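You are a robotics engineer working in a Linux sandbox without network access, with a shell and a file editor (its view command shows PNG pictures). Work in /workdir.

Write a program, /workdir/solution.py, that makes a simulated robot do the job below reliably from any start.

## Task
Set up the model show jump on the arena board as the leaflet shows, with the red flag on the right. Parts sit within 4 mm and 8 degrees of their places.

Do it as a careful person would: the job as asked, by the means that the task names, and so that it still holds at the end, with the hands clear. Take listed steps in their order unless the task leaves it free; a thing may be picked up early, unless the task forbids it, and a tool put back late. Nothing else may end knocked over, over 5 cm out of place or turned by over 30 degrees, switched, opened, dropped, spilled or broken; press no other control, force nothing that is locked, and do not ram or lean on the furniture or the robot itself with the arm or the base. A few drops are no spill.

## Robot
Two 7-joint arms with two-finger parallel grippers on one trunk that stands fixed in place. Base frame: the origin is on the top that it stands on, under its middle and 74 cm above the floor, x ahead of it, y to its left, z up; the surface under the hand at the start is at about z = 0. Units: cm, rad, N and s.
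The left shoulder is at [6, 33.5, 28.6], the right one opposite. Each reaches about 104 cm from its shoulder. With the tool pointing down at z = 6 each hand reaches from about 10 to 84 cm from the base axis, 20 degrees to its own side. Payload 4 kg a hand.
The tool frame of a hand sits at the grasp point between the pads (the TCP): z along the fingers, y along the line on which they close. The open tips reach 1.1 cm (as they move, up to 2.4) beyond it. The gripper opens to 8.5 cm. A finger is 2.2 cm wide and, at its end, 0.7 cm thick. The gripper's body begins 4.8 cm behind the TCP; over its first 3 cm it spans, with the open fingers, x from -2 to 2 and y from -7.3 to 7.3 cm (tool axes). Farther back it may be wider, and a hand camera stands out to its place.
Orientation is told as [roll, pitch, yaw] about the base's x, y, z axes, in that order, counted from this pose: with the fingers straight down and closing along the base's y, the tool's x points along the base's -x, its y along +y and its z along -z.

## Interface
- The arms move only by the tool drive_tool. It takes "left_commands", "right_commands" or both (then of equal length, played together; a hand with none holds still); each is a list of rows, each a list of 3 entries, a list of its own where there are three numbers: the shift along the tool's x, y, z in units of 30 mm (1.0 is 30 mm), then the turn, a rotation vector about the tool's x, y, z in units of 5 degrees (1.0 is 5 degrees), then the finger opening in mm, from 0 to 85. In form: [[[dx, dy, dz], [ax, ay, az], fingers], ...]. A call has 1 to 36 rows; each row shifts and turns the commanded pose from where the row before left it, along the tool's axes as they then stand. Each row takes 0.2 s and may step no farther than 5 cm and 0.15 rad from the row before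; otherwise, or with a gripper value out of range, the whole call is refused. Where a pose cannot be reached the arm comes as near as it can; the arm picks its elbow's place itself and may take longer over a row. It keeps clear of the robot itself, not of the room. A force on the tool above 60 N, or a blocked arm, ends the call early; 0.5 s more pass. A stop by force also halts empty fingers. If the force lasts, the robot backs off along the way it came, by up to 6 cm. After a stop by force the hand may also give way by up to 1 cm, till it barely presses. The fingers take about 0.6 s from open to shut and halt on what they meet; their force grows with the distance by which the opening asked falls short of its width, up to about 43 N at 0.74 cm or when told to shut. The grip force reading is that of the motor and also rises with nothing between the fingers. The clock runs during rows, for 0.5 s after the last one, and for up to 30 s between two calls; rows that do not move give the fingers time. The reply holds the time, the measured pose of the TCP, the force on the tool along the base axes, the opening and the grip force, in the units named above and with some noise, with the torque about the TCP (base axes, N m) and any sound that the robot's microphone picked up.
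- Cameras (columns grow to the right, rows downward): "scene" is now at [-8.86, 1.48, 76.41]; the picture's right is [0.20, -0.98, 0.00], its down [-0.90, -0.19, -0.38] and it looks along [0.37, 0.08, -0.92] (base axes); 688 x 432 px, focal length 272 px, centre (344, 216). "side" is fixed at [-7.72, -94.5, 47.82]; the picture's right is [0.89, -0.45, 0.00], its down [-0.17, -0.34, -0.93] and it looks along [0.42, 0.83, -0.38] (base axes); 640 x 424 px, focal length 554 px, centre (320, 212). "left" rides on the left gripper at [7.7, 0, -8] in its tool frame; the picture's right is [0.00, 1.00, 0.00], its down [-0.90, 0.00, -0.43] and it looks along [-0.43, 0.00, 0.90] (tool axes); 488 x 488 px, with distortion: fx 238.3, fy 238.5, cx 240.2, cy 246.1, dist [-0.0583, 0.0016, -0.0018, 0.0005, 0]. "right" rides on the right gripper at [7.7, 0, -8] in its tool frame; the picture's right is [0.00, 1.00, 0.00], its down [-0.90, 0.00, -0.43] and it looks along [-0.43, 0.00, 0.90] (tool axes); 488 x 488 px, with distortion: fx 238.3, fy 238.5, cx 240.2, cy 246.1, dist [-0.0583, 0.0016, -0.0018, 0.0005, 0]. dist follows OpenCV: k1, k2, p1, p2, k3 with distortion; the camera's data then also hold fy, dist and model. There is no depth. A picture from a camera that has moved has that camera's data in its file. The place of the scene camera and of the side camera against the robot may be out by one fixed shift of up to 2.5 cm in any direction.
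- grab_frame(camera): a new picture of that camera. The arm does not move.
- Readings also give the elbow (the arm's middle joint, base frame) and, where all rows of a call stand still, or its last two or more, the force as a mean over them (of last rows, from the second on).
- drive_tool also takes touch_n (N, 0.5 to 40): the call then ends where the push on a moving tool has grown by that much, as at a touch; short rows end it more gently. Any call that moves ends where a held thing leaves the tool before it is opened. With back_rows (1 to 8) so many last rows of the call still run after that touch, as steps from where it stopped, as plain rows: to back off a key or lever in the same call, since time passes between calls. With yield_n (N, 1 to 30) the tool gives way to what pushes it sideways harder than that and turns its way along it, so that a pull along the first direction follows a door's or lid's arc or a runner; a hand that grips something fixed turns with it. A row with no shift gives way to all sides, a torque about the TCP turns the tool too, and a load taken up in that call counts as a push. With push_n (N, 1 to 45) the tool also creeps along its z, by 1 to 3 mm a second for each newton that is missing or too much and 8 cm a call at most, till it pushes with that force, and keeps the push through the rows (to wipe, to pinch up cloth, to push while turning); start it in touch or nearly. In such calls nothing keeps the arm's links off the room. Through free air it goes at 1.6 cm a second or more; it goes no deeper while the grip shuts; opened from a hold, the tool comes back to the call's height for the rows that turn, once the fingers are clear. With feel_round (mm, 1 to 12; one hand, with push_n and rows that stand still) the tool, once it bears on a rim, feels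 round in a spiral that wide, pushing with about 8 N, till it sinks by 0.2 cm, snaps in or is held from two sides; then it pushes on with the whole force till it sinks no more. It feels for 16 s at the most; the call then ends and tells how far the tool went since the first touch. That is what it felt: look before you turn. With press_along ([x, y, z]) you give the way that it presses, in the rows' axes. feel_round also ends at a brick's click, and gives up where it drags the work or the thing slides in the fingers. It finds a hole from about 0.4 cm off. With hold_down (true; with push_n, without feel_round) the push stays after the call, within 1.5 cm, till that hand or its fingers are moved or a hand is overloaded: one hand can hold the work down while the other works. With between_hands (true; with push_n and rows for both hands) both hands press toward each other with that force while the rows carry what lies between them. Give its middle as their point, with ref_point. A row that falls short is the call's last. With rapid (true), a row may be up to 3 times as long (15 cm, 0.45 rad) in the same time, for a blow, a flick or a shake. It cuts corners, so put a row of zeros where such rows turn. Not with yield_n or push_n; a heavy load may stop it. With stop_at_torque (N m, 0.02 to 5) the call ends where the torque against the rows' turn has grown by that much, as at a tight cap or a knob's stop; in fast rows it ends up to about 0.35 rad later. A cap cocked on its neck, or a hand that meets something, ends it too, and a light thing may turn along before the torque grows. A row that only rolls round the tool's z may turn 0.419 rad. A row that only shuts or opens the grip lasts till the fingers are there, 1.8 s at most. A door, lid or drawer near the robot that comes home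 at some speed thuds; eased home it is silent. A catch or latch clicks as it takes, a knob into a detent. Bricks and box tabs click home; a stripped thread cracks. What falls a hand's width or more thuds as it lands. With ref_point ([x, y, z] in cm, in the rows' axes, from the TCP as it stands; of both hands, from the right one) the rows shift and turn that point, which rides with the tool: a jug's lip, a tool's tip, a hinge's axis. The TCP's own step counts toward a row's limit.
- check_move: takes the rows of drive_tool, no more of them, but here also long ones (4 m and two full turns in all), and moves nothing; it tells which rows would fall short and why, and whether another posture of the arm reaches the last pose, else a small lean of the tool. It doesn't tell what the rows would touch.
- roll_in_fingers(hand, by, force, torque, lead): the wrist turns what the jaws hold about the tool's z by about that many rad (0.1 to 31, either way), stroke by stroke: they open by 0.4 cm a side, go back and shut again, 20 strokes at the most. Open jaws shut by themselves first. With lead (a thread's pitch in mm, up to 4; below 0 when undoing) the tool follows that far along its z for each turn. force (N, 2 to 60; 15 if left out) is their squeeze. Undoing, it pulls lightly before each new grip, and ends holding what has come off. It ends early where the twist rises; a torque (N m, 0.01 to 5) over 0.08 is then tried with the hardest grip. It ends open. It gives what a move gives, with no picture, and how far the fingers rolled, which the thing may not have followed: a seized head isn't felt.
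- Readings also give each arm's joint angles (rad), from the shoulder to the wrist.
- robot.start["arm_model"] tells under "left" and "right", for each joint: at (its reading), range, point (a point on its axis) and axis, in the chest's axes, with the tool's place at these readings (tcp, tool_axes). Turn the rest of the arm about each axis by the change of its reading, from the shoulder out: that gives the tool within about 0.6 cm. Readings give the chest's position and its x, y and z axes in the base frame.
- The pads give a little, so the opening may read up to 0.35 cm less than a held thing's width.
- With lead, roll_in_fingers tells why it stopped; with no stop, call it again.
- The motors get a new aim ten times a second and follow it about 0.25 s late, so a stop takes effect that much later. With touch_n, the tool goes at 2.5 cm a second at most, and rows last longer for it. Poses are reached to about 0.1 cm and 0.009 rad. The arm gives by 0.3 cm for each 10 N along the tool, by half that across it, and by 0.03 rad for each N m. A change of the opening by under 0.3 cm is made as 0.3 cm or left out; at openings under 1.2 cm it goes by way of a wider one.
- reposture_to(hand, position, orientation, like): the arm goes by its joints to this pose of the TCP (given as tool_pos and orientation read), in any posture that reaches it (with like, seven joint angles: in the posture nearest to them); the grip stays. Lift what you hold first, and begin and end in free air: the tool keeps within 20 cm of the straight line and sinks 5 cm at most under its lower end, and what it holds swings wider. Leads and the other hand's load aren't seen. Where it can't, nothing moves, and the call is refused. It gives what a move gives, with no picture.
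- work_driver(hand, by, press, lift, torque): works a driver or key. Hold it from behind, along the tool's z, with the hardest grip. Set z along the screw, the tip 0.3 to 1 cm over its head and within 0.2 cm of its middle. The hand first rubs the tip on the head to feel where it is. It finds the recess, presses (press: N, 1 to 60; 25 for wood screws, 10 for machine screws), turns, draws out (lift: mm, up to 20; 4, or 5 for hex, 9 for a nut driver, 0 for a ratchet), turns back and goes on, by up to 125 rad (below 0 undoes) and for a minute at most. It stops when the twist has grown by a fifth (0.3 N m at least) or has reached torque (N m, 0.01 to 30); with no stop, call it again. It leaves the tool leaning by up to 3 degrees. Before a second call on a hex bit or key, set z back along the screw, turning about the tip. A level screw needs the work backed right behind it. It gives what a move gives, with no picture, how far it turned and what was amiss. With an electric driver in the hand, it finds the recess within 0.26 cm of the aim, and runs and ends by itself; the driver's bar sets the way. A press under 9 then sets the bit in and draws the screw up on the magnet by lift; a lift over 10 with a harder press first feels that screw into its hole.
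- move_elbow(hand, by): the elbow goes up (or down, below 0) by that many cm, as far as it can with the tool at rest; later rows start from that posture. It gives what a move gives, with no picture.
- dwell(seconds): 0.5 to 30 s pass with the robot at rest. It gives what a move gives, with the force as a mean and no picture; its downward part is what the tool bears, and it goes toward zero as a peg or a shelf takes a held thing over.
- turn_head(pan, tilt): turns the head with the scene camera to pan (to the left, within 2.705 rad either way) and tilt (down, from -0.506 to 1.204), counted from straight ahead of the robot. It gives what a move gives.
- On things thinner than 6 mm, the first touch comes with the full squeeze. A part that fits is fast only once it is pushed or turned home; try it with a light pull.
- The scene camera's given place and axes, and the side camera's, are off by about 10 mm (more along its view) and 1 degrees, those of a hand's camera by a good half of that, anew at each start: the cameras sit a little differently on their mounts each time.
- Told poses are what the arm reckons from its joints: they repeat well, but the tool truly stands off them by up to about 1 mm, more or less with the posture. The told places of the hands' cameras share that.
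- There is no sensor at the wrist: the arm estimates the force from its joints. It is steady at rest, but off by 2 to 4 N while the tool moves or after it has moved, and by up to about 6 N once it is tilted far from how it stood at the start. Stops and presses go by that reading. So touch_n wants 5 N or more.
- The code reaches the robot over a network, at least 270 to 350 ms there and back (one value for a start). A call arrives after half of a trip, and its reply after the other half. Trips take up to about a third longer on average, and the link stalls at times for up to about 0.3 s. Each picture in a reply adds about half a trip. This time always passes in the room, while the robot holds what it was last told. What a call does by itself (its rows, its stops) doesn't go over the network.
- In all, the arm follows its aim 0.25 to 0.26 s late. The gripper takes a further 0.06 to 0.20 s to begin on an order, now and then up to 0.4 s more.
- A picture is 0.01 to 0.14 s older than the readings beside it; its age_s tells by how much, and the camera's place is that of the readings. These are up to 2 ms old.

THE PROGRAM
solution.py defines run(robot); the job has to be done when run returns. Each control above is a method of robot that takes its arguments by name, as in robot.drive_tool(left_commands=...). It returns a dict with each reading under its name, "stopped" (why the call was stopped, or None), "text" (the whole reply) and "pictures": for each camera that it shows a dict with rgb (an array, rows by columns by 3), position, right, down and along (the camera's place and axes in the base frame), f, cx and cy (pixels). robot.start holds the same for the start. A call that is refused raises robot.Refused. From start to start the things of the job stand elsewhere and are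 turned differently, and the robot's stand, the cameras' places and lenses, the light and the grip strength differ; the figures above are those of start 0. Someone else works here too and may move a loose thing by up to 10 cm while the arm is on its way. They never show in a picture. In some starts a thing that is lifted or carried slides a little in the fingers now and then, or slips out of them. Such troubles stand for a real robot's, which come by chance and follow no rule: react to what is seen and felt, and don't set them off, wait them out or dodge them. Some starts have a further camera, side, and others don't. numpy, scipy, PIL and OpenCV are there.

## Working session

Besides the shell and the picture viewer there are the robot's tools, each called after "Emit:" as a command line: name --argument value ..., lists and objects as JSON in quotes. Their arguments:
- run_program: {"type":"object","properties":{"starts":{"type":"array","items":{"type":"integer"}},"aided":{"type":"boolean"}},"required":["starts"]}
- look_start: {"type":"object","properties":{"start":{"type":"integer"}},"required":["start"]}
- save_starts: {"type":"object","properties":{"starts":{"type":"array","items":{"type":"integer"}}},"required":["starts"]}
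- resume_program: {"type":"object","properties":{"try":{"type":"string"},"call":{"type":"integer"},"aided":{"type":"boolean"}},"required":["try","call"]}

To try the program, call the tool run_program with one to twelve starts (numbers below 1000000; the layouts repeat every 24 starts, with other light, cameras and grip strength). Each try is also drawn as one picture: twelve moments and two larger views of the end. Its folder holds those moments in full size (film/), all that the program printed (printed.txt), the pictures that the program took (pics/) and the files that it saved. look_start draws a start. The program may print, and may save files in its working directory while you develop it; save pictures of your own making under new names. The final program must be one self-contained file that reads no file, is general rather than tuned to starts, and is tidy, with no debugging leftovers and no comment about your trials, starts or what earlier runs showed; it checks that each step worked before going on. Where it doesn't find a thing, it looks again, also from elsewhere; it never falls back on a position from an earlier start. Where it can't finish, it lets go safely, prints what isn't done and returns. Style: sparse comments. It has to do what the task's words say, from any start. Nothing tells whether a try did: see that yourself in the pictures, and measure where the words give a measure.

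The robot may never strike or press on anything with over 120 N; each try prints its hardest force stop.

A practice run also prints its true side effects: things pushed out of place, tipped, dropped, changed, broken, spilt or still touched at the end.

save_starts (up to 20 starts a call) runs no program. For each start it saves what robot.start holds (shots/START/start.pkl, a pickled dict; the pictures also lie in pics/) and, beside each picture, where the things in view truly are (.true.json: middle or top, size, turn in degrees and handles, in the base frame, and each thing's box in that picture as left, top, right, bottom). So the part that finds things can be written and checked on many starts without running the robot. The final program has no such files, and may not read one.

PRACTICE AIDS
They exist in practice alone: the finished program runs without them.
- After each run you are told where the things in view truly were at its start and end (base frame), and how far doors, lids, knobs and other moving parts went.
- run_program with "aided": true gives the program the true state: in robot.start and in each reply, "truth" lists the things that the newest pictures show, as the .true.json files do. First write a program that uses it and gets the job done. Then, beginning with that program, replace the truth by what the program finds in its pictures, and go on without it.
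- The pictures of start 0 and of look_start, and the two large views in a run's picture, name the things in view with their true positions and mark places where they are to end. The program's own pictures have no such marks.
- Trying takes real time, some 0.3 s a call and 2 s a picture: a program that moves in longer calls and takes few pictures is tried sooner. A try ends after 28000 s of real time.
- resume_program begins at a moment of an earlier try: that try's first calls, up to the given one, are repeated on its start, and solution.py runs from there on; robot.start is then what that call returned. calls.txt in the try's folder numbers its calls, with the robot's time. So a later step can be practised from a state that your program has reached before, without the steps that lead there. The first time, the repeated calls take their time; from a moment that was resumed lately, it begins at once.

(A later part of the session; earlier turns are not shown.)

```bash
cd /workdir; ls; cat src/10_geom.py src/20_arm.py
```

```text
c1.py
c2.py
c3.py
devlib.py
dims.py
m1.py
m2.py
m3.py
mounts16.pkl
pics
runs
samples.pkl
shots
solution.py
src
start0
startmounts.pkl
t_kin.py
t_spot.py
tools_list.py
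truthlib.py
v
v24.py
v6.py
v8.py
v8b.py
"""Builds the model show jump on the arena board, in the leaflet's order. Units: cm, rad, N."""
import itertools
from types import SimpleNamespace

import cv2
import numpy as np
from scipy import ndimage
from scipy.spatial.transform import Rotation

X, Y, Z = np.eye(3)
DOWN = np.diag([-1.0, 1.0, -1.0])
HANDS = ('left', 'right')
rad = np.radians


class Trouble(Exception):
    """A step didn't work; the caller may look again and retry."""


# ---------------------------------------------------------------- geometry

def pose(p=(0, 0, 0), R=np.eye(3)):
    T = np.eye(4)
    T[:3, :3], T[:3, 3] = R, p
    return T


def spin(vector):
    return Rotation.from_rotvec(vector).as_matrix()


def flat(x, y, z=0.0, yaw=0.0):
    return pose((x, y, z), spin(Z * yaw))


def inv(T):
    return pose(-T[:3, :3].T @ T[:3, 3], T[:3, :3].T)


def shifted(T, by):
    return pose(T[:3, 3] + by, T[:3, :3])


def place(T, points):
    return np.asarray(points, float) @ T[:3, :3].T + T[:3, 3]


def rotvec(R):
    return Rotation.from_matrix(R).as_rotvec()


def angle(A, B):
    return np.linalg.norm(rotvec(A[:3, :3].T @ B[:3, :3]))


def apart(A, B):
    return np.linalg.norm(A[:3, 3] - B[:3, 3])


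def heading(T):
    return np.arctan2(T[1, 0], T[0, 0])


def unit(v):
    return v / np.maximum(np.linalg.norm(v, axis=-1, keepdims=True), 1e-12)


def between(A, B, t):
    turn = rotvec(A[:3, :3].T @ B[:3, :3])
    return pose(A[:3, 3] + t * (B[:3, 3] - A[:3, 3]), A[:3, :3] @ spin(turn * t))


CORNERS = np.array(list(itertools.product((-1.0, 1.0), repeat=3)))


class Solid:
    """A union of boxes, each with a centre, axes and half sizes."""

    def __init__(self, c, R, h):
        self.c, self.R, self.h = c, R, h

    def __add__(self, other):
        return join([self, other])

    def at(self, T):
        return Solid(place(T, self.c), T[:3, :3] @ self.R, self.h)

    def grown(self, by):
        return Solid(self.c, self.R, self.h + by)

    def corners(self):
        return self.c[:, None] + np.einsum('kij,knj->kni', self.R, CORNERS * self.h[:, None])

    def local(self, points):
        return np.einsum('nki,kij->nkj', points[:, None] - self.c, self.R)

    def holds(self, points):
        return (np.abs(self.local(points)) <= self.h).all(2).any(1)

    def hides(self, eye, points, slack=0.04):
        """Whether the sight line from the eye to each point passes through a box."""
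        start = self.local(eye[None])
        way = self.local(points) - start
        way[np.abs(way) < 1e-9] = 1e-9
        a, b = (-self.h - start) / way, (self.h - start) / way
        enter, leave = np.minimum(a, b).max(2), np.maximum(a, b).min(2)
        depth = np.minimum(leave, 1) - np.maximum(enter, 0)
        return (depth * np.linalg.norm(points - eye, axis=1)[:, None] > slack).any(1)

    def gap(self, other, far=6.0):
        """A lower bound on the distance to another solid; below 0 where they overlap."""
        d = other.c - self.c[:, None]
        reach = np.linalg.norm(self.h, axis=1)[:, None] + np.linalg.norm(other.h, axis=1)
        i, j = np.nonzero(np.linalg.norm(d, axis=2) < reach + far)
        if not len(i):
            return far
        A, B = self.R[i].transpose(0, 2, 1), other.R[j].transpose(0, 2, 1)
        axes = np.concatenate([A, B, np.cross(A[:, :, None], B[:, None]).reshape(-1, 9, 3)], 1)
        axes = unit(axes)
        gaps = (np.abs(axes @ d[i, j][..., None]) - np.abs(axes @ self.R[i]) @ self.h[i][..., None]
                - np.abs(axes @ other.R[j]) @ other.h[j][..., None])[..., 0]
        gaps[np.linalg.norm(axes, axis=2) < 0.5] = -np.inf
        return min(far, gaps.max(1).min())


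def join(solids):
    return Solid(*(np.concatenate([getattr(s, key) for s in solids]) for key in 'cRh'))


def box(x, y, z):
    """A box from its spans; a single number is a width about 0."""
    spans = np.array([(-s / 2, s / 2) if np.isscalar(s) else sorted(s) for s in (x, y, z)], float)
    return Solid(spans.mean(1)[None], np.eye(3)[None], np.ptp(spans, axis=1)[None] / 2)


def beam(a, b, width, depth=None, side=X):
    a, b = np.asarray(a, float), np.asarray(b, float)
    z = unit(b - a)
    y = np.cross(z, side)
    y = unit(y if np.linalg.norm(y) > 1e-3 else np.cross(z, Y))
    return box(width, depth or width, np.linalg.norm(b - a)).at(
        pose((a + b) / 2, np.column_stack([np.cross(y, z), y, z])))


def drum(radius, z, x=0.0, y=0.0):
    return join([box(2 * radius, 0.83 * radius, z).at(flat(x, y, 0, k * np.pi / 4)) for k in range(4)])


# ---------------------------------------------------------------- the robot's shape and reach

def tip_reach(opening):
    """How far the finger tips stand beyond the TCP at an opening."""
    return np.sqrt(5.715 ** 2 - (opening / 2 - 0.59) ** 2) - 3.30


def finger_solid(opening):
    tip, inner, boxes = tip_reach(opening), opening / 2, []
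    for s in (1, -1):
        boxes += [box(2.2, (s * inner, s * (inner + 0.7)), (tip - 3.75, tip)),
                  box(2.0, (s * (inner + 0.6), s * (inner + 1.35)), (tip - 4.2, tip - 0.4)),
                  box(2.9, (s * (inner + 0.05), s * (inner + 3.0)), (tip - 5.6, tip - 3.9)),
                  beam((0, s * (inner + 2.5), tip - 4.5),
                       (0, s * (5.5 + 0.13 * opening), -6.8 - 0.2 * opening), 3.2, 1.6),
                  beam((0, s * (inner + 0.7), tip - 5.2), (0, s * 1.3, -8.6), 3.9, 1.3)]
    return join(boxes)


PALM = box(4.0, 5.0, (-6.5, -4.8)) + box(4.2, 11.0, (-9.6, -6.3))
HAND_BODY = join([PALM, drum(3.8, (-22.0, -8.8)), box((-5.7, -3.0), 3.4, (-11.9, -8.1)),
                  box((3.5, 6.8), 1.8, (-12.7, -10.0)), box((6.3, 10.0), 3.0, (-11.7, -7.9)),
                  box((3.0, 8.3), 9.6, (-16.8, -14.3))])
TRUNK = join([drum(5.1, (0, 5.5)), drum(3.8, (5.5, 9.5)), box((-7, 7.6), 5.2, (9.0, 11.7)),
              drum(3.8, (9.0, 13.0), x=-8.0), beam((0, 0, 11), (-16.2, 0, 78), 3.4, 4.4)])


def hand_solid(opening):
    return finger_solid(opening) + HAND_BODY


def turns(axis, angles):
    return Rotation.from_rotvec(np.outer(angles, axis)).as_matrix()


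class Kinematics:
    """One arm's joints, from the model that the robot gives."""

    def __init__(self, model, chest):
        self.at, self.range = np.array(model['at']), np.array(model['range'])
        self.points = place(chest, model['point'])
        self.axes = unit(np.array(model['axis']) @ chest[:3, :3].T)
        axes = Rotation.from_matrix(np.array(model['tool_axes']).T).as_matrix()
        self.tool = chest @ pose(model['tcp'], axes)
        tool, points, axes = (a[0] for a in self.chain(np.zeros((1, 7))))
        self.signs = np.sign(axes[np.arange(7), [2, 1, 2, 1, 2, 1, 2]])
        self.shoulder = np.append(points[0, :2], points[1, 2])
        self.lengths = np.diff(np.append(points[[1, 3, 5], 2], tool[2, 3]))
        self.upright = tool[:3, :3]
        self.base = drum(4.9, (0, 34.0), *self.shoulder[:2])

    def chain(self, q):
        """Tool poses, joint points and joint axes for rows of joint angles."""
        R, p = np.tile(np.eye(3), (len(q), 1, 1)), np.zeros((len(q), 3))
        points, axes = [], []
        for i in range(7):
            points.append(R @ self.points[i] + p)
            axes.append(R @ self.axes[i])
            R = R @ turns(self.axes[i], q[:, i] - self.at[i])
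            p = points[i] - R @ self.points[i]
        T = np.tile(np.eye(4), (len(q), 1, 1))
        T[:, :3, :3], T[:, :3, 3] = R @ self.tool[:3, :3], R @ self.tool[:3, 3] + p
        return T, np.stack(points, 1), np.stack(axes, 1)

    def solve(self, T, swing):
        """Elbow-up joint angles for tool poses, the third joint at swing; and the room to the limits."""
        T = np.reshape(T, (-1, 4, 4))
        swing = np.broadcast_to(swing, len(T)) * self.signs[2]
        upper, fore, hand = self.lengths
        w = T[:, :3, 3] - hand * T[:, :3, 2] - self.shoulder
        bend = np.arccos(np.clip(((w * w).sum(1) - upper ** 2 - fore ** 2) / (2 * upper * fore), -0.95, 0.999))
        vx, vy = fore * np.sin(bend) * np.cos(swing), fore * np.sin(bend) * np.sin(swing)
        out = np.sqrt(np.maximum(w[:, 0] ** 2 + w[:, 1] ** 2 - vy ** 2, 1.0))
        pitch = np.arctan2(out, w[:, 2]) - np.arctan2(vx, upper + fore * np.cos(bend))
        yaw = np.arctan2(w[:, 1], w[:, 0]) - np.arctan2(vy, out)
        R = turns(Z, yaw) @ turns(Y, pitch) @ turns(Z, swing) @ turns(Y, bend)
        W = R.transpose(0, 2, 1) @ T[:, :3, :3] @ self.upright.T
        q = self.signs * np.column_stack([yaw, pitch, swing, bend, np.arctan2(W[:, 1, 2], W[:, 0, 2]),
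                                          np.arccos(np.clip(W[:, 2, 2], -1, 1)),
                                          np.arctan2(W[:, 2, 1], -W[:, 2, 0])])
        free = [0, 1, 3, 4, 5, 6]
        for _ in range(6):
            now, points, axes = self.chain(q)
            miss = np.hstack([T[:, :3, 3] - now[:, :3, 3],
                              30 * rotvec(T[:, :3, :3] @ now[:, :3, :3].transpose(0, 2, 1))])
            J = np.concatenate([np.cross(axes, now[:, None, :3, 3] - points), 30 * axes], 2)[:, free]
            step = np.linalg.solve(J @ J.transpose(0, 2, 1) + 0.1 * np.eye(6), J @ miss[..., None])
            q[:, free] += np.clip(step[..., 0], -0.3, 0.3)
        q = (q + np.pi) % (2 * np.pi) - np.pi
        room = np.minimum(q - self.range[:, 0], self.range[:, 1] - q)
        room[:, 3] = np.minimum(2.5 * (self.range[3, 1] - q[:, 3]), q[:, 3] - 0.25)
        return q, np.where(np.linalg.norm(miss, axis=1) < 0.1, room.min(1), -1.0)

    def links(self, q):
        """Boxes round the upper arm, the forearm and the wrist."""
        tool, points, axes = (a[0] for a in self.chain(q[None]))
        ends = [points[1], points[3], points[5], tool[:3, 3] - 21 * tool[:3, 2]]
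        boxes = []
        for a, b, side, r in zip(ends, ends[1:], axes[[1, 3, 5]], (4.8, 4.6, 3.9)):
            along = unit(b - a)
            boxes.append(beam(a - r * along, b + (r if r > 4 else 0) * along, 2 * r + 1.5, 2 * r, side))
        return join(boxes)
```

```bash
cd /workdir; cat src/30_fit.py src/40_kinds.py
```

```text
# ---------------------------------------------------------------- pictures and edge fitting

def nudge(x):
    return pose(x[:3], spin(x[3:6]))


class View:
    """A picture with its camera: told is the pose as given, T the pose as calibrated."""

    def __init__(self, picture, mount=np.eye(4)):
        axes = np.column_stack([picture[key] for key in ('right', 'down', 'along')])
        self.told = pose(picture['position'], Rotation.from_matrix(axes).as_matrix())
        self.T = self.told @ mount
        self.f = np.array([picture['f'], picture.get('fy', picture['f'])], float)
        self.centre = np.array([picture['cx'], picture['cy']], float)
        self.dist = np.array(picture.get('dist', np.zeros(5)), float)
        self.rgb = np.ascontiguousarray(picture['rgb'][..., :3], dtype=np.float32)
        self.size = np.array(self.rgb.shape[1::-1])
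        self.tone = cv2.GaussianBlur(self.rgb, (0, 0), 0.6)
        self.robot = None

    @property
    def eye(self):
        return self.T[:3, 3]

    def pixels(self, p):
        """Pixels of points given in the camera's frame."""
        k1, k2, p1, p2, k3 = self.dist
        xy = np.clip(p[..., :2] / np.maximum(p[..., 2:], 1e-3), -1.6, 1.6)
        x, y = xy[..., 0], xy[..., 1]
        r = x * x + y * y
        scale = 1 + r * (k1 + r * (k2 + r * k3))
        return np.stack([x * scale + 2 * p1 * x * y + p2 * (r + 2 * x * x),
                         y * scale + p1 * (r + 2 * y * y) + 2 * p2 * x * y], -1) * self.f + self.centre

    def project(self, points):
        return self.pixels(place(inv(self.T), points))

    def inside(self, uv, border=2):
        return ((uv > border) & (uv < self.size - 1 - border)).all(-1)

    def on_level(self, uv, z):
        """Where the sight lines of pixels meet the level z."""
        K = np.array([[self.f[0], 0, self.centre[0]], [0, self.f[1], self.centre[1]], [0, 0, 1]])
        xy = cv2.undistortPoints(np.reshape(uv, (-1, 1, 2)).astype(float), K, self.dist)[:, 0]
        way = np.column_stack([xy, np.ones(len(xy))]) @ self.T[:3, :3].T
        return self.eye + way * (z - self.eye[2]) / np.minimum(way[:, 2:], -1e-3)

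    def sample(self, image, uv):
        uv = np.asarray(uv, np.float32)
        grid = uv.reshape(len(uv), -1, 2)
        out = cv2.remap(image, grid[..., 0], grid[..., 1], cv2.INTER_LINEAR, borderMode=cv2.BORDER_REPLICATE)
        return out.reshape(uv.shape[:-1] + image.shape[2:])


def outline(x, y, z):
    """The four sides of a level rectangle."""
    c = box(x, y, (z, z)).corners()[0, [0, 2, 6, 4]]
    return np.stack([c, np.roll(c, -1, 0)], 1)


def box_lines(solid):
    pairs = [(i, i + k) for i in range(8) for k in (1, 2, 4) if not i & k]
    return solid.corners()[:, pairs].reshape(-1, 2, 3)


class Shape:
    """What a thing looks like: its solid, points on its creases and paint lines, and round rods."""

    def __init__(self, solid, step, creased=None, lines=(), rods=()):
        self.solid, self.step, self.rods = solid, step, rods
        p, t = self.spread(box_lines(solid if creased is None else creased))
        side = unit(np.cross(t, np.where(np.abs(t[:, 2:]) > 0.9, X, Z)))
        other = np.cross(t, side)
        filled = sum(solid.holds(p + 0.02 * (a * side + b * other)).astype(int)
                     for a in (1, -1) for b in (1, -1))
        p, t = p[filled % 2 == 1], t[filled % 2 == 1]
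        if len(lines):
            p, t = (np.vstack(both) for both in zip((p, t), self.spread(np.array(lines, float))))
        self.points, self.tangents = p, t

    def spread(self, lines):
        p, t = [np.zeros((0, 3))], [np.zeros((0, 3))]
        for a, b in lines:
            length = np.linalg.norm(b - a)
            n = max(1, int(length / self.step))
            p.append(a + np.outer((np.arange(n) + 1) / (n + 1), b - a))
            t.append(np.tile((b - a) / length, (n, 1)))
        return np.vstack(p), np.vstack(t)

    def edges(self, eye):
        """Edge points and their directions that show from an eye in the thing's own frame."""
        lines = []
        for a, b, radius in self.rods:
            a, b = np.array(a, float), np.array(b, float)
            side = radius * unit(np.cross(b - a, eye - a))
            lines += [(a + side, b + side), (a - side, b - side)]
        p, t = self.spread(lines)
        p, t = np.vstack([self.points, p]), np.vstack([self.tangents, t])
        shows = ~self.solid.hides(eye, p)
        return p[shows], t[shows]


def shown_edges(view, shape, M, blocks):
    """Edge points of a shape at M in the camera's frame, with their pixels and normals."""
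    p, t = shape.edges(inv(M)[:3, 3])
    seen = place(M, p)
    uv = view.pixels(seen)
    along = view.pixels(place(M, p + 0.05 * t)) - uv
    keep = view.inside(uv, 4) & (seen[:, 2] > 2)
    keep &= np.linalg.norm(along, axis=1) * seen[:, 2] > 0.01 * view.f[0]
    if blocks is not None and keep.any():
        keep[keep] = ~blocks.hides(np.zeros(3), seen[keep])
    return p[keep], uv[keep], unit(along[keep])[:, ::-1] * [1, -1]


def match_edges(view, shape, M, blocks, reach):
    """Finds the picture's edge across each model edge point, within about reach pixels."""
    p, uv, normal = shown_edges(view, shape, M, blocks)
    if not len(p):
        return SimpleNamespace(p=p, uv=uv, normal=normal, weight=np.zeros(0), off=np.zeros(0), strength=np.zeros(0))
    along = normal[:, ::-1] * [1, -1]
    steps = np.arange(-2 * np.ceil(reach) - 4, 2 * np.ceil(reach) + 5) / 2
    line = uv[:, None] + steps[:, None] * normal[:, None]
    profile = sum(view.sample(view.tone, line + k * along[:, None]) for k in (-1.2, 0, 1.2)) / 3
    slope = np.linalg.norm(profile[:, 2:] - profile[:, :-2], axis=2)
    slope *= 10 / np.sqrt(profile.mean((1, 2)) + 15)[:, None]
    before, here, after, steps = slope[:, :-2], slope[:, 1:-1], slope[:, 2:], steps[2:-2]
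    merit = np.sqrt(here) * ((here >= before) & (here > after)) * np.exp(-(steps / reach) ** 2)
    rows, best = np.arange(len(p)), merit.argmax(1)
    a, b, c = before[rows, best], here[rows, best], after[rows, best]
    off = steps[best] + np.clip(0.25 * (a - c) / np.minimum(a - 2 * b + c, -1e-6), -0.5, 0.5)
    strength = np.where(merit[rows, best] > 0, b, 0)
    weight = np.clip((strength - 4) / 14, 0, 1)
    if reach < 3:
        d = uv[None] - uv[:, None]
        across = np.abs((d * normal[:, None]).sum(2))
        crowd = (np.abs((d * along[:, None]).sum(2)) < 4) & (across > 0.3) & (across < 2.8)
        weight = weight * np.where((crowd & (np.abs(normal @ normal.T) > 0.9)).any(1), 0.15, 1)
    return SimpleNamespace(p=p, uv=uv + off[:, None] * normal, normal=normal, weight=weight, off=off,
                           strength=strength)


def fit_edges(sights, poses, sigma, reaches):
    """Fits parameters x, with spread sigma about 0, so that the shapes' edges meet the pictures'.

    Each sight is (view, shape, blocking solid or None); poses(x) gives each one's pose in its camera.
    """
    sigma = np.asarray(sigma, float)
    sights = [(v, s, None if b is None else b.at(inv(v.T))) for v, s, b in sights]
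    x, H = np.zeros(len(sigma)), np.eye(len(sigma))
    for reach in reaches:
        found = [match_edges(v, s, M, b, reach) for (v, s, b), M in zip(sights, poses(x * sigma))]
        weight = np.concatenate([m.weight for m in found])

        def miss(x):
            return np.concatenate([((v.pixels(place(M, m.p)) - m.uv) * m.normal).sum(1)
                                   for (v, _, _), M, m in zip(sights, poses(x * sigma), found)])

        r = miss(x)
        J = np.column_stack([(miss(x + 1e-4 * e) - r) / 1e-4 for e in np.eye(len(x))])
        step = np.zeros(len(x))
        for _ in range(5):
            w = weight / (1 + ((r + J @ step) / (0.3 * reach)) ** 2) ** 2 / max(1, reach / 2)
            H = J.T @ (w[:, None] * J) + np.eye(len(x))
            step = -np.linalg.solve(H, J.T @ (w * r) + x)
        x += step
    hits = [(np.abs(m.off) < 0.9) * np.clip((m.strength - 4) / 6, 0, 1) for m in found]
    return SimpleNamespace(x=x * sigma, spread=np.sqrt(np.diag(np.linalg.inv(H))) * sigma, found=found,
                           count=[len(h) for h in hits], score=[h.sum() / max(len(h), 8) for h in hits])


# ---------------------------------------------------------------- the things of the job

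BOARD_TOP, SOCKET_FLOOR, RECESS_FLOOR, RACK_FLOOR, CRADLE_FLOOR = 1.8, 0.6, 1.5, 0.5, 1.2
SOCKET_X, SOCKET_Y, PLANTER_X, PLANTER_Y = 13.5, {'short': 0.0, 'tall': 6.2}, 5.0, -5.5
SHOULDER, POST_TOP = {'short': 7.5, 'tall': 10.5}, {'short': 12.2, 'tall': 16.2}
COLOURS = ('red', 'green', 'blue', 'white', 'black', 'board', 'bench', 'wood', 'other')
QUARTERS = [flat(0, 0, 0, k * np.pi / 2) for k in range(4)]
UPRIGHT, OVERTURNED = [np.eye(3)], [spin(X * np.pi)]
ON_FACE, ON_END = ([spin(axis * s * np.pi / 2) for s in (1, -1)] for axis in (X, Y))


def grip(at, across, width, depth, cost=0.0):
    """Pads on both sides of a point; the tips pass it by depth."""
    return SimpleNamespace(at=np.array(at, float), across=across, width=width, depth=depth, cost=cost)


class Kind:
    """A sort of thing. Marks are coloured patches to spot it by; alike are the turns that leave it the same."""

    def __init__(self, name, shape, coats, step, marks=(), rests=UPRIGHT, grips=(), alike=QUARTERS[:1],
                 levels=(), bulk=None):
        self.name, self.shape, self.marks = name, shape, marks
        self.rests, self.grips, self.alike, self.levels = rests, grips, alike, list(levels)
        self.solid = shape.solid if bulk is None else bulk
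        self.corners = self.solid.corners().reshape(-1, 3)
        self.middle = (self.corners.min(0) + self.corners.max(0)) / 2
        self.radius = np.linalg.norm(self.corners - self.middle, axis=1).max()
        self.paint(coats, step)

    def paint(self, coats, step):
        """Points on the first coat's surface with their outward areas and colours; later coats cover earlier."""
        points, areas = [], []
        body = coats[0][1]
        for c, R, h in zip(body.c, body.R, body.h):
            counts = np.ceil(2 * h / step).astype(int)
            for axis, side in itertools.product(range(3), (1, -1)):
                spans = [[side] if k == axis else (2 * np.arange(n) + 1) / n - 1 for k, n in enumerate(counts)]
                face = np.array(list(itertools.product(*spans))) * h @ R.T + c
                points.append(face)
                areas.append(np.tile(side * R[:, axis] * 4 * h.prod() / h[axis] / len(face), (len(face), 1)))
        points, areas = np.vstack(points), np.vstack(areas)
        bare = ~body.holds(points + 0.02 * unit(areas))
        if len(self.rests) == 1 and not self.grips:
            bare &= unit(areas)[:, 2] > 0.3
        self.points, self.areas = points[bare], areas[bare]
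        self.colours = np.zeros(bare.sum(), int)
        for colour, solid in coats:
            self.colours[solid.grown(0.01).holds(self.points)] = COLOURS.index(colour)

    def resting(self, R, level):
        """Its pose when turned by R and lying on a level, with its middle over the origin."""
        return pose(np.append(-(R @ self.middle)[:2], level - (self.corners @ R[2]).min()), R)


def make_board():
    sockets = [(s * SOCKET_X, y, 0) for s in (1, -1) for y in SOCKET_Y.values()]
    lines = [outline(33, 18, BOARD_TOP), outline(18.16, 2.36, BOARD_TOP)]
    lines += [outline(2.09, 2.09, BOARD_TOP) + at for at in sockets]
    lines += [outline(6.16, 2.36, BOARD_TOP) + (s * PLANTER_X, PLANTER_Y, 0) for s in (1, -1)]
    solid = box(33, 18, (0, BOARD_TOP))
    return Kind('board', Shape(solid, 0.45, box(1, 1, (0.5, 1)), np.vstack(lines)),
                [('bench', box(39, 24, (0, BOARD_TOP))), ('board', solid)], 3.0)


def make_leaflet():
    sheet = box(43, (0, 0.3), (0, 32)).at(pose(R=spin(-X * rad(30))))
    return Kind('leaflet', Shape(sheet, 1.5), [('white', sheet)], 10.0, bulk=sheet + box(43, (0, 17), (0, 0.5)))


def make_wall():
    solid = box(18, 2.2, (0, 5))
    grips = [grip((x, 0, 3.4), Y, 2.2, 0.9, 0.12 * abs(x)) for x in (0, 3, -3, 6, -6)]
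    grips += [grip((x, 0, 2.5), Z, 5.0, 0.8, 1 + 0.1 * abs(x)) for x in (0, 4, -4, 7, -7)]
    return Kind('wall', Shape(solid, 0.4), [('red', solid), ('white', box(19, 3, (4.7, 6)))], 0.75,
                [('white', (0, 0, 5)), ('red', (0, 0, 2.5))], UPRIGHT + ON_FACE[:1] + ON_END[:1] + OVERTURNED,
                grips, QUARTERS[::2])


def make_planter():
    solid = box(6, 2.2, (0, 2.03))
    return Kind('planter', Shape(solid, 0.25), [('green', solid), ('other', box(5.2, 1.4, (1.9, 3)))], 0.6,
                [('green', (0, 0, 1.3))], UPRIGHT + ON_FACE[:1] + ON_END[:1] + OVERTURNED,
                [grip((0, 0, 1.2), X, 6.0, 0.6), grip((0, 0, 1.2), Y, 2.2, 0.6, 0.5)], QUARTERS[::2],
                bulk=solid + box(5.6, 1.8, (2, 3.1)))


def make_standard(size, colour):
    shoulder, top = SHOULDER[size], POST_TOP[size]
    solid = box(2, 2, (0, shoulder - 0.03)) + box(1.4, 1.4, (shoulder - 0.5, top - 0.2))
    panel = np.array([(1, -0.55, 2.35), (1, 0.55, 2.35), (1, 0.55, shoulder - 1.03), (1, -0.55, shoulder - 1.03)])
    lines = np.vstack([place(T, np.stack([panel, np.roll(panel, -1, 0)], 1)) for T in QUARTERS])
    panels = join([box(2.1, 1.1, (2.35, shoulder - 1)).at(T) for T in QUARTERS[:2]])
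    shown = box(2, 2, (1.2, shoulder)) + box(1.4, 1.4, (shoulder - 0.5, top - 0.1))
    grips = [grip((0, 0, top - 1.9), axis, 1.4, 1.1) for axis in (X, Y)]
    grips += [grip((0, 0, shoulder - 1.6), axis, 2.0, 0.7, 1.0) for axis in (X, Y)]
    return Kind(size + ' standard', Shape(solid, 0.25, lines=lines), [('white', shown), (colour, panels)], 0.66,
                [(colour, (0, 0, shoulder / 2 + 0.7))], UPRIGHT + ON_FACE[:1], grips, QUARTERS, [RACK_FLOOR],
                bulk=solid + box(1.2, 1.2, (top - 1, top)))


def make_cup():
    sleeve = [box((0.775, 1.09), 2.18, (0, 1.6)).at(T) for T in QUARTERS]
    cradle = [box((1, 3.2), (s * 0.7, s * 0.93), (0, 1.35)) for s in (1, -1)] + [box((1, 3.2), 1.86, (0, 0.3))]
    bulk = box(2.18, 2.18, (0, 1.6)) + box((1, 3.2), 1.86, (0, 1.35))
    return Kind('cup', Shape(join(sleeve + cradle), 0.2), [('black', bulk)], 0.45, [('black', (1.0, 0, 0.8))],
                UPRIGHT + ON_FACE + ON_END + OVERTURNED,
                [grip((1.055, 0, 0.8), X, 4.29, 0.55), grip((0, 0, 0.8), Y, 2.18, 0.55, 0.2)], bulk=bulk)


def make_pole(colour):
    core = box(24.5, 0.84, 0.84)
    rings = [[(x, 0.6 * np.cos(a), 0.6 * np.sin(a)), (x, 0.6 * np.cos(a + 0.4), 0.6 * np.sin(a + 0.4))]
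             for x in np.arange(8) * 3.5 - 12.25 for a in np.arange(0, 6.2, 0.4)]
    stripes = join([box(3.5, 2, 2).at(flat(x, 0)) for x in (-7, 0, 7)])
    shape = Shape(core, 0.4, box(1, 0.1, 0.1), rings, [((-12.25, 0, 0), (12.25, 0, 0), 0.6)])
    grips = [grip((x, 0, 0), Y, 1.2, 0.75, 0.3 * abs(x)) for x in (0, 2.5, -2.5, 5, -5)]
    return Kind(colour + ' pole', shape, [(colour, core), ('white', stripes)], 0.7,
                [(colour, (3.5, 0, 0)), (colour, (10.5, 0, 0))], UPRIGHT, grips, QUARTERS[::2], [CRADLE_FLOOR],
                bulk=box(24.5, 1.2, 1.2))


def make_flag(colour):
    cap = box(2.09, 2.09, (0, 1.68))
    cloth = [box((0, x), 0.1, (4.8 - h, 4.8 + h)) for x, h in ((1.0, 0.8), (2.2, 0.3))]
    hem = [[(0.2, 0, 6.02), (3.0, 0, 4.76)], [(0.3, 0, 3.7), (3.0, 0, 4.72)]]
    shape = Shape(cap, 0.2, lines=hem, rods=[((0, 0, 1.7), (0, 0, 3.7), 0.175)])
    bulk = join([cap, box(0.4, 0.4, (1, 6)), box((0, 1.5), 0.2, (3.6, 6)), box((1.5, 3), 0.2, (4.1, 5.4))])
    return Kind(colour + ' flag', shape, [(colour, join([cap, box(0.25, 0.25, (1, 6))] + cloth))], 0.55,
                [(colour, (0.2, 0, 1.8))], UPRIGHT + ON_FACE + ON_END[1:],
                [grip((0, 0, 0.9), Y, 2.09, 0.6), grip((0, 0, 0.9), X, 2.09, 0.6, 0.5)], bulk=bulk)


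BOARD, LEAFLET = make_board(), make_leaflet()
WALL, PLANTER, CUP = make_wall(), make_planter(), make_cup()
STANDARD = {'short': make_standard('short', 'red'), 'tall': make_standard('tall', 'blue')}
POLE = {'short': make_pole('red'), 'tall': make_pole('blue')}
FLAG = {1: make_flag('red'), -1: make_flag('white')}
KIT = {WALL: 1, PLANTER: 2, STANDARD['short']: 2, STANDARD['tall']: 2, CUP: 4,
       POLE['short']: 1, POLE['tall']: 1, FLAG[1]: 1, FLAG[-1]: 1}
```

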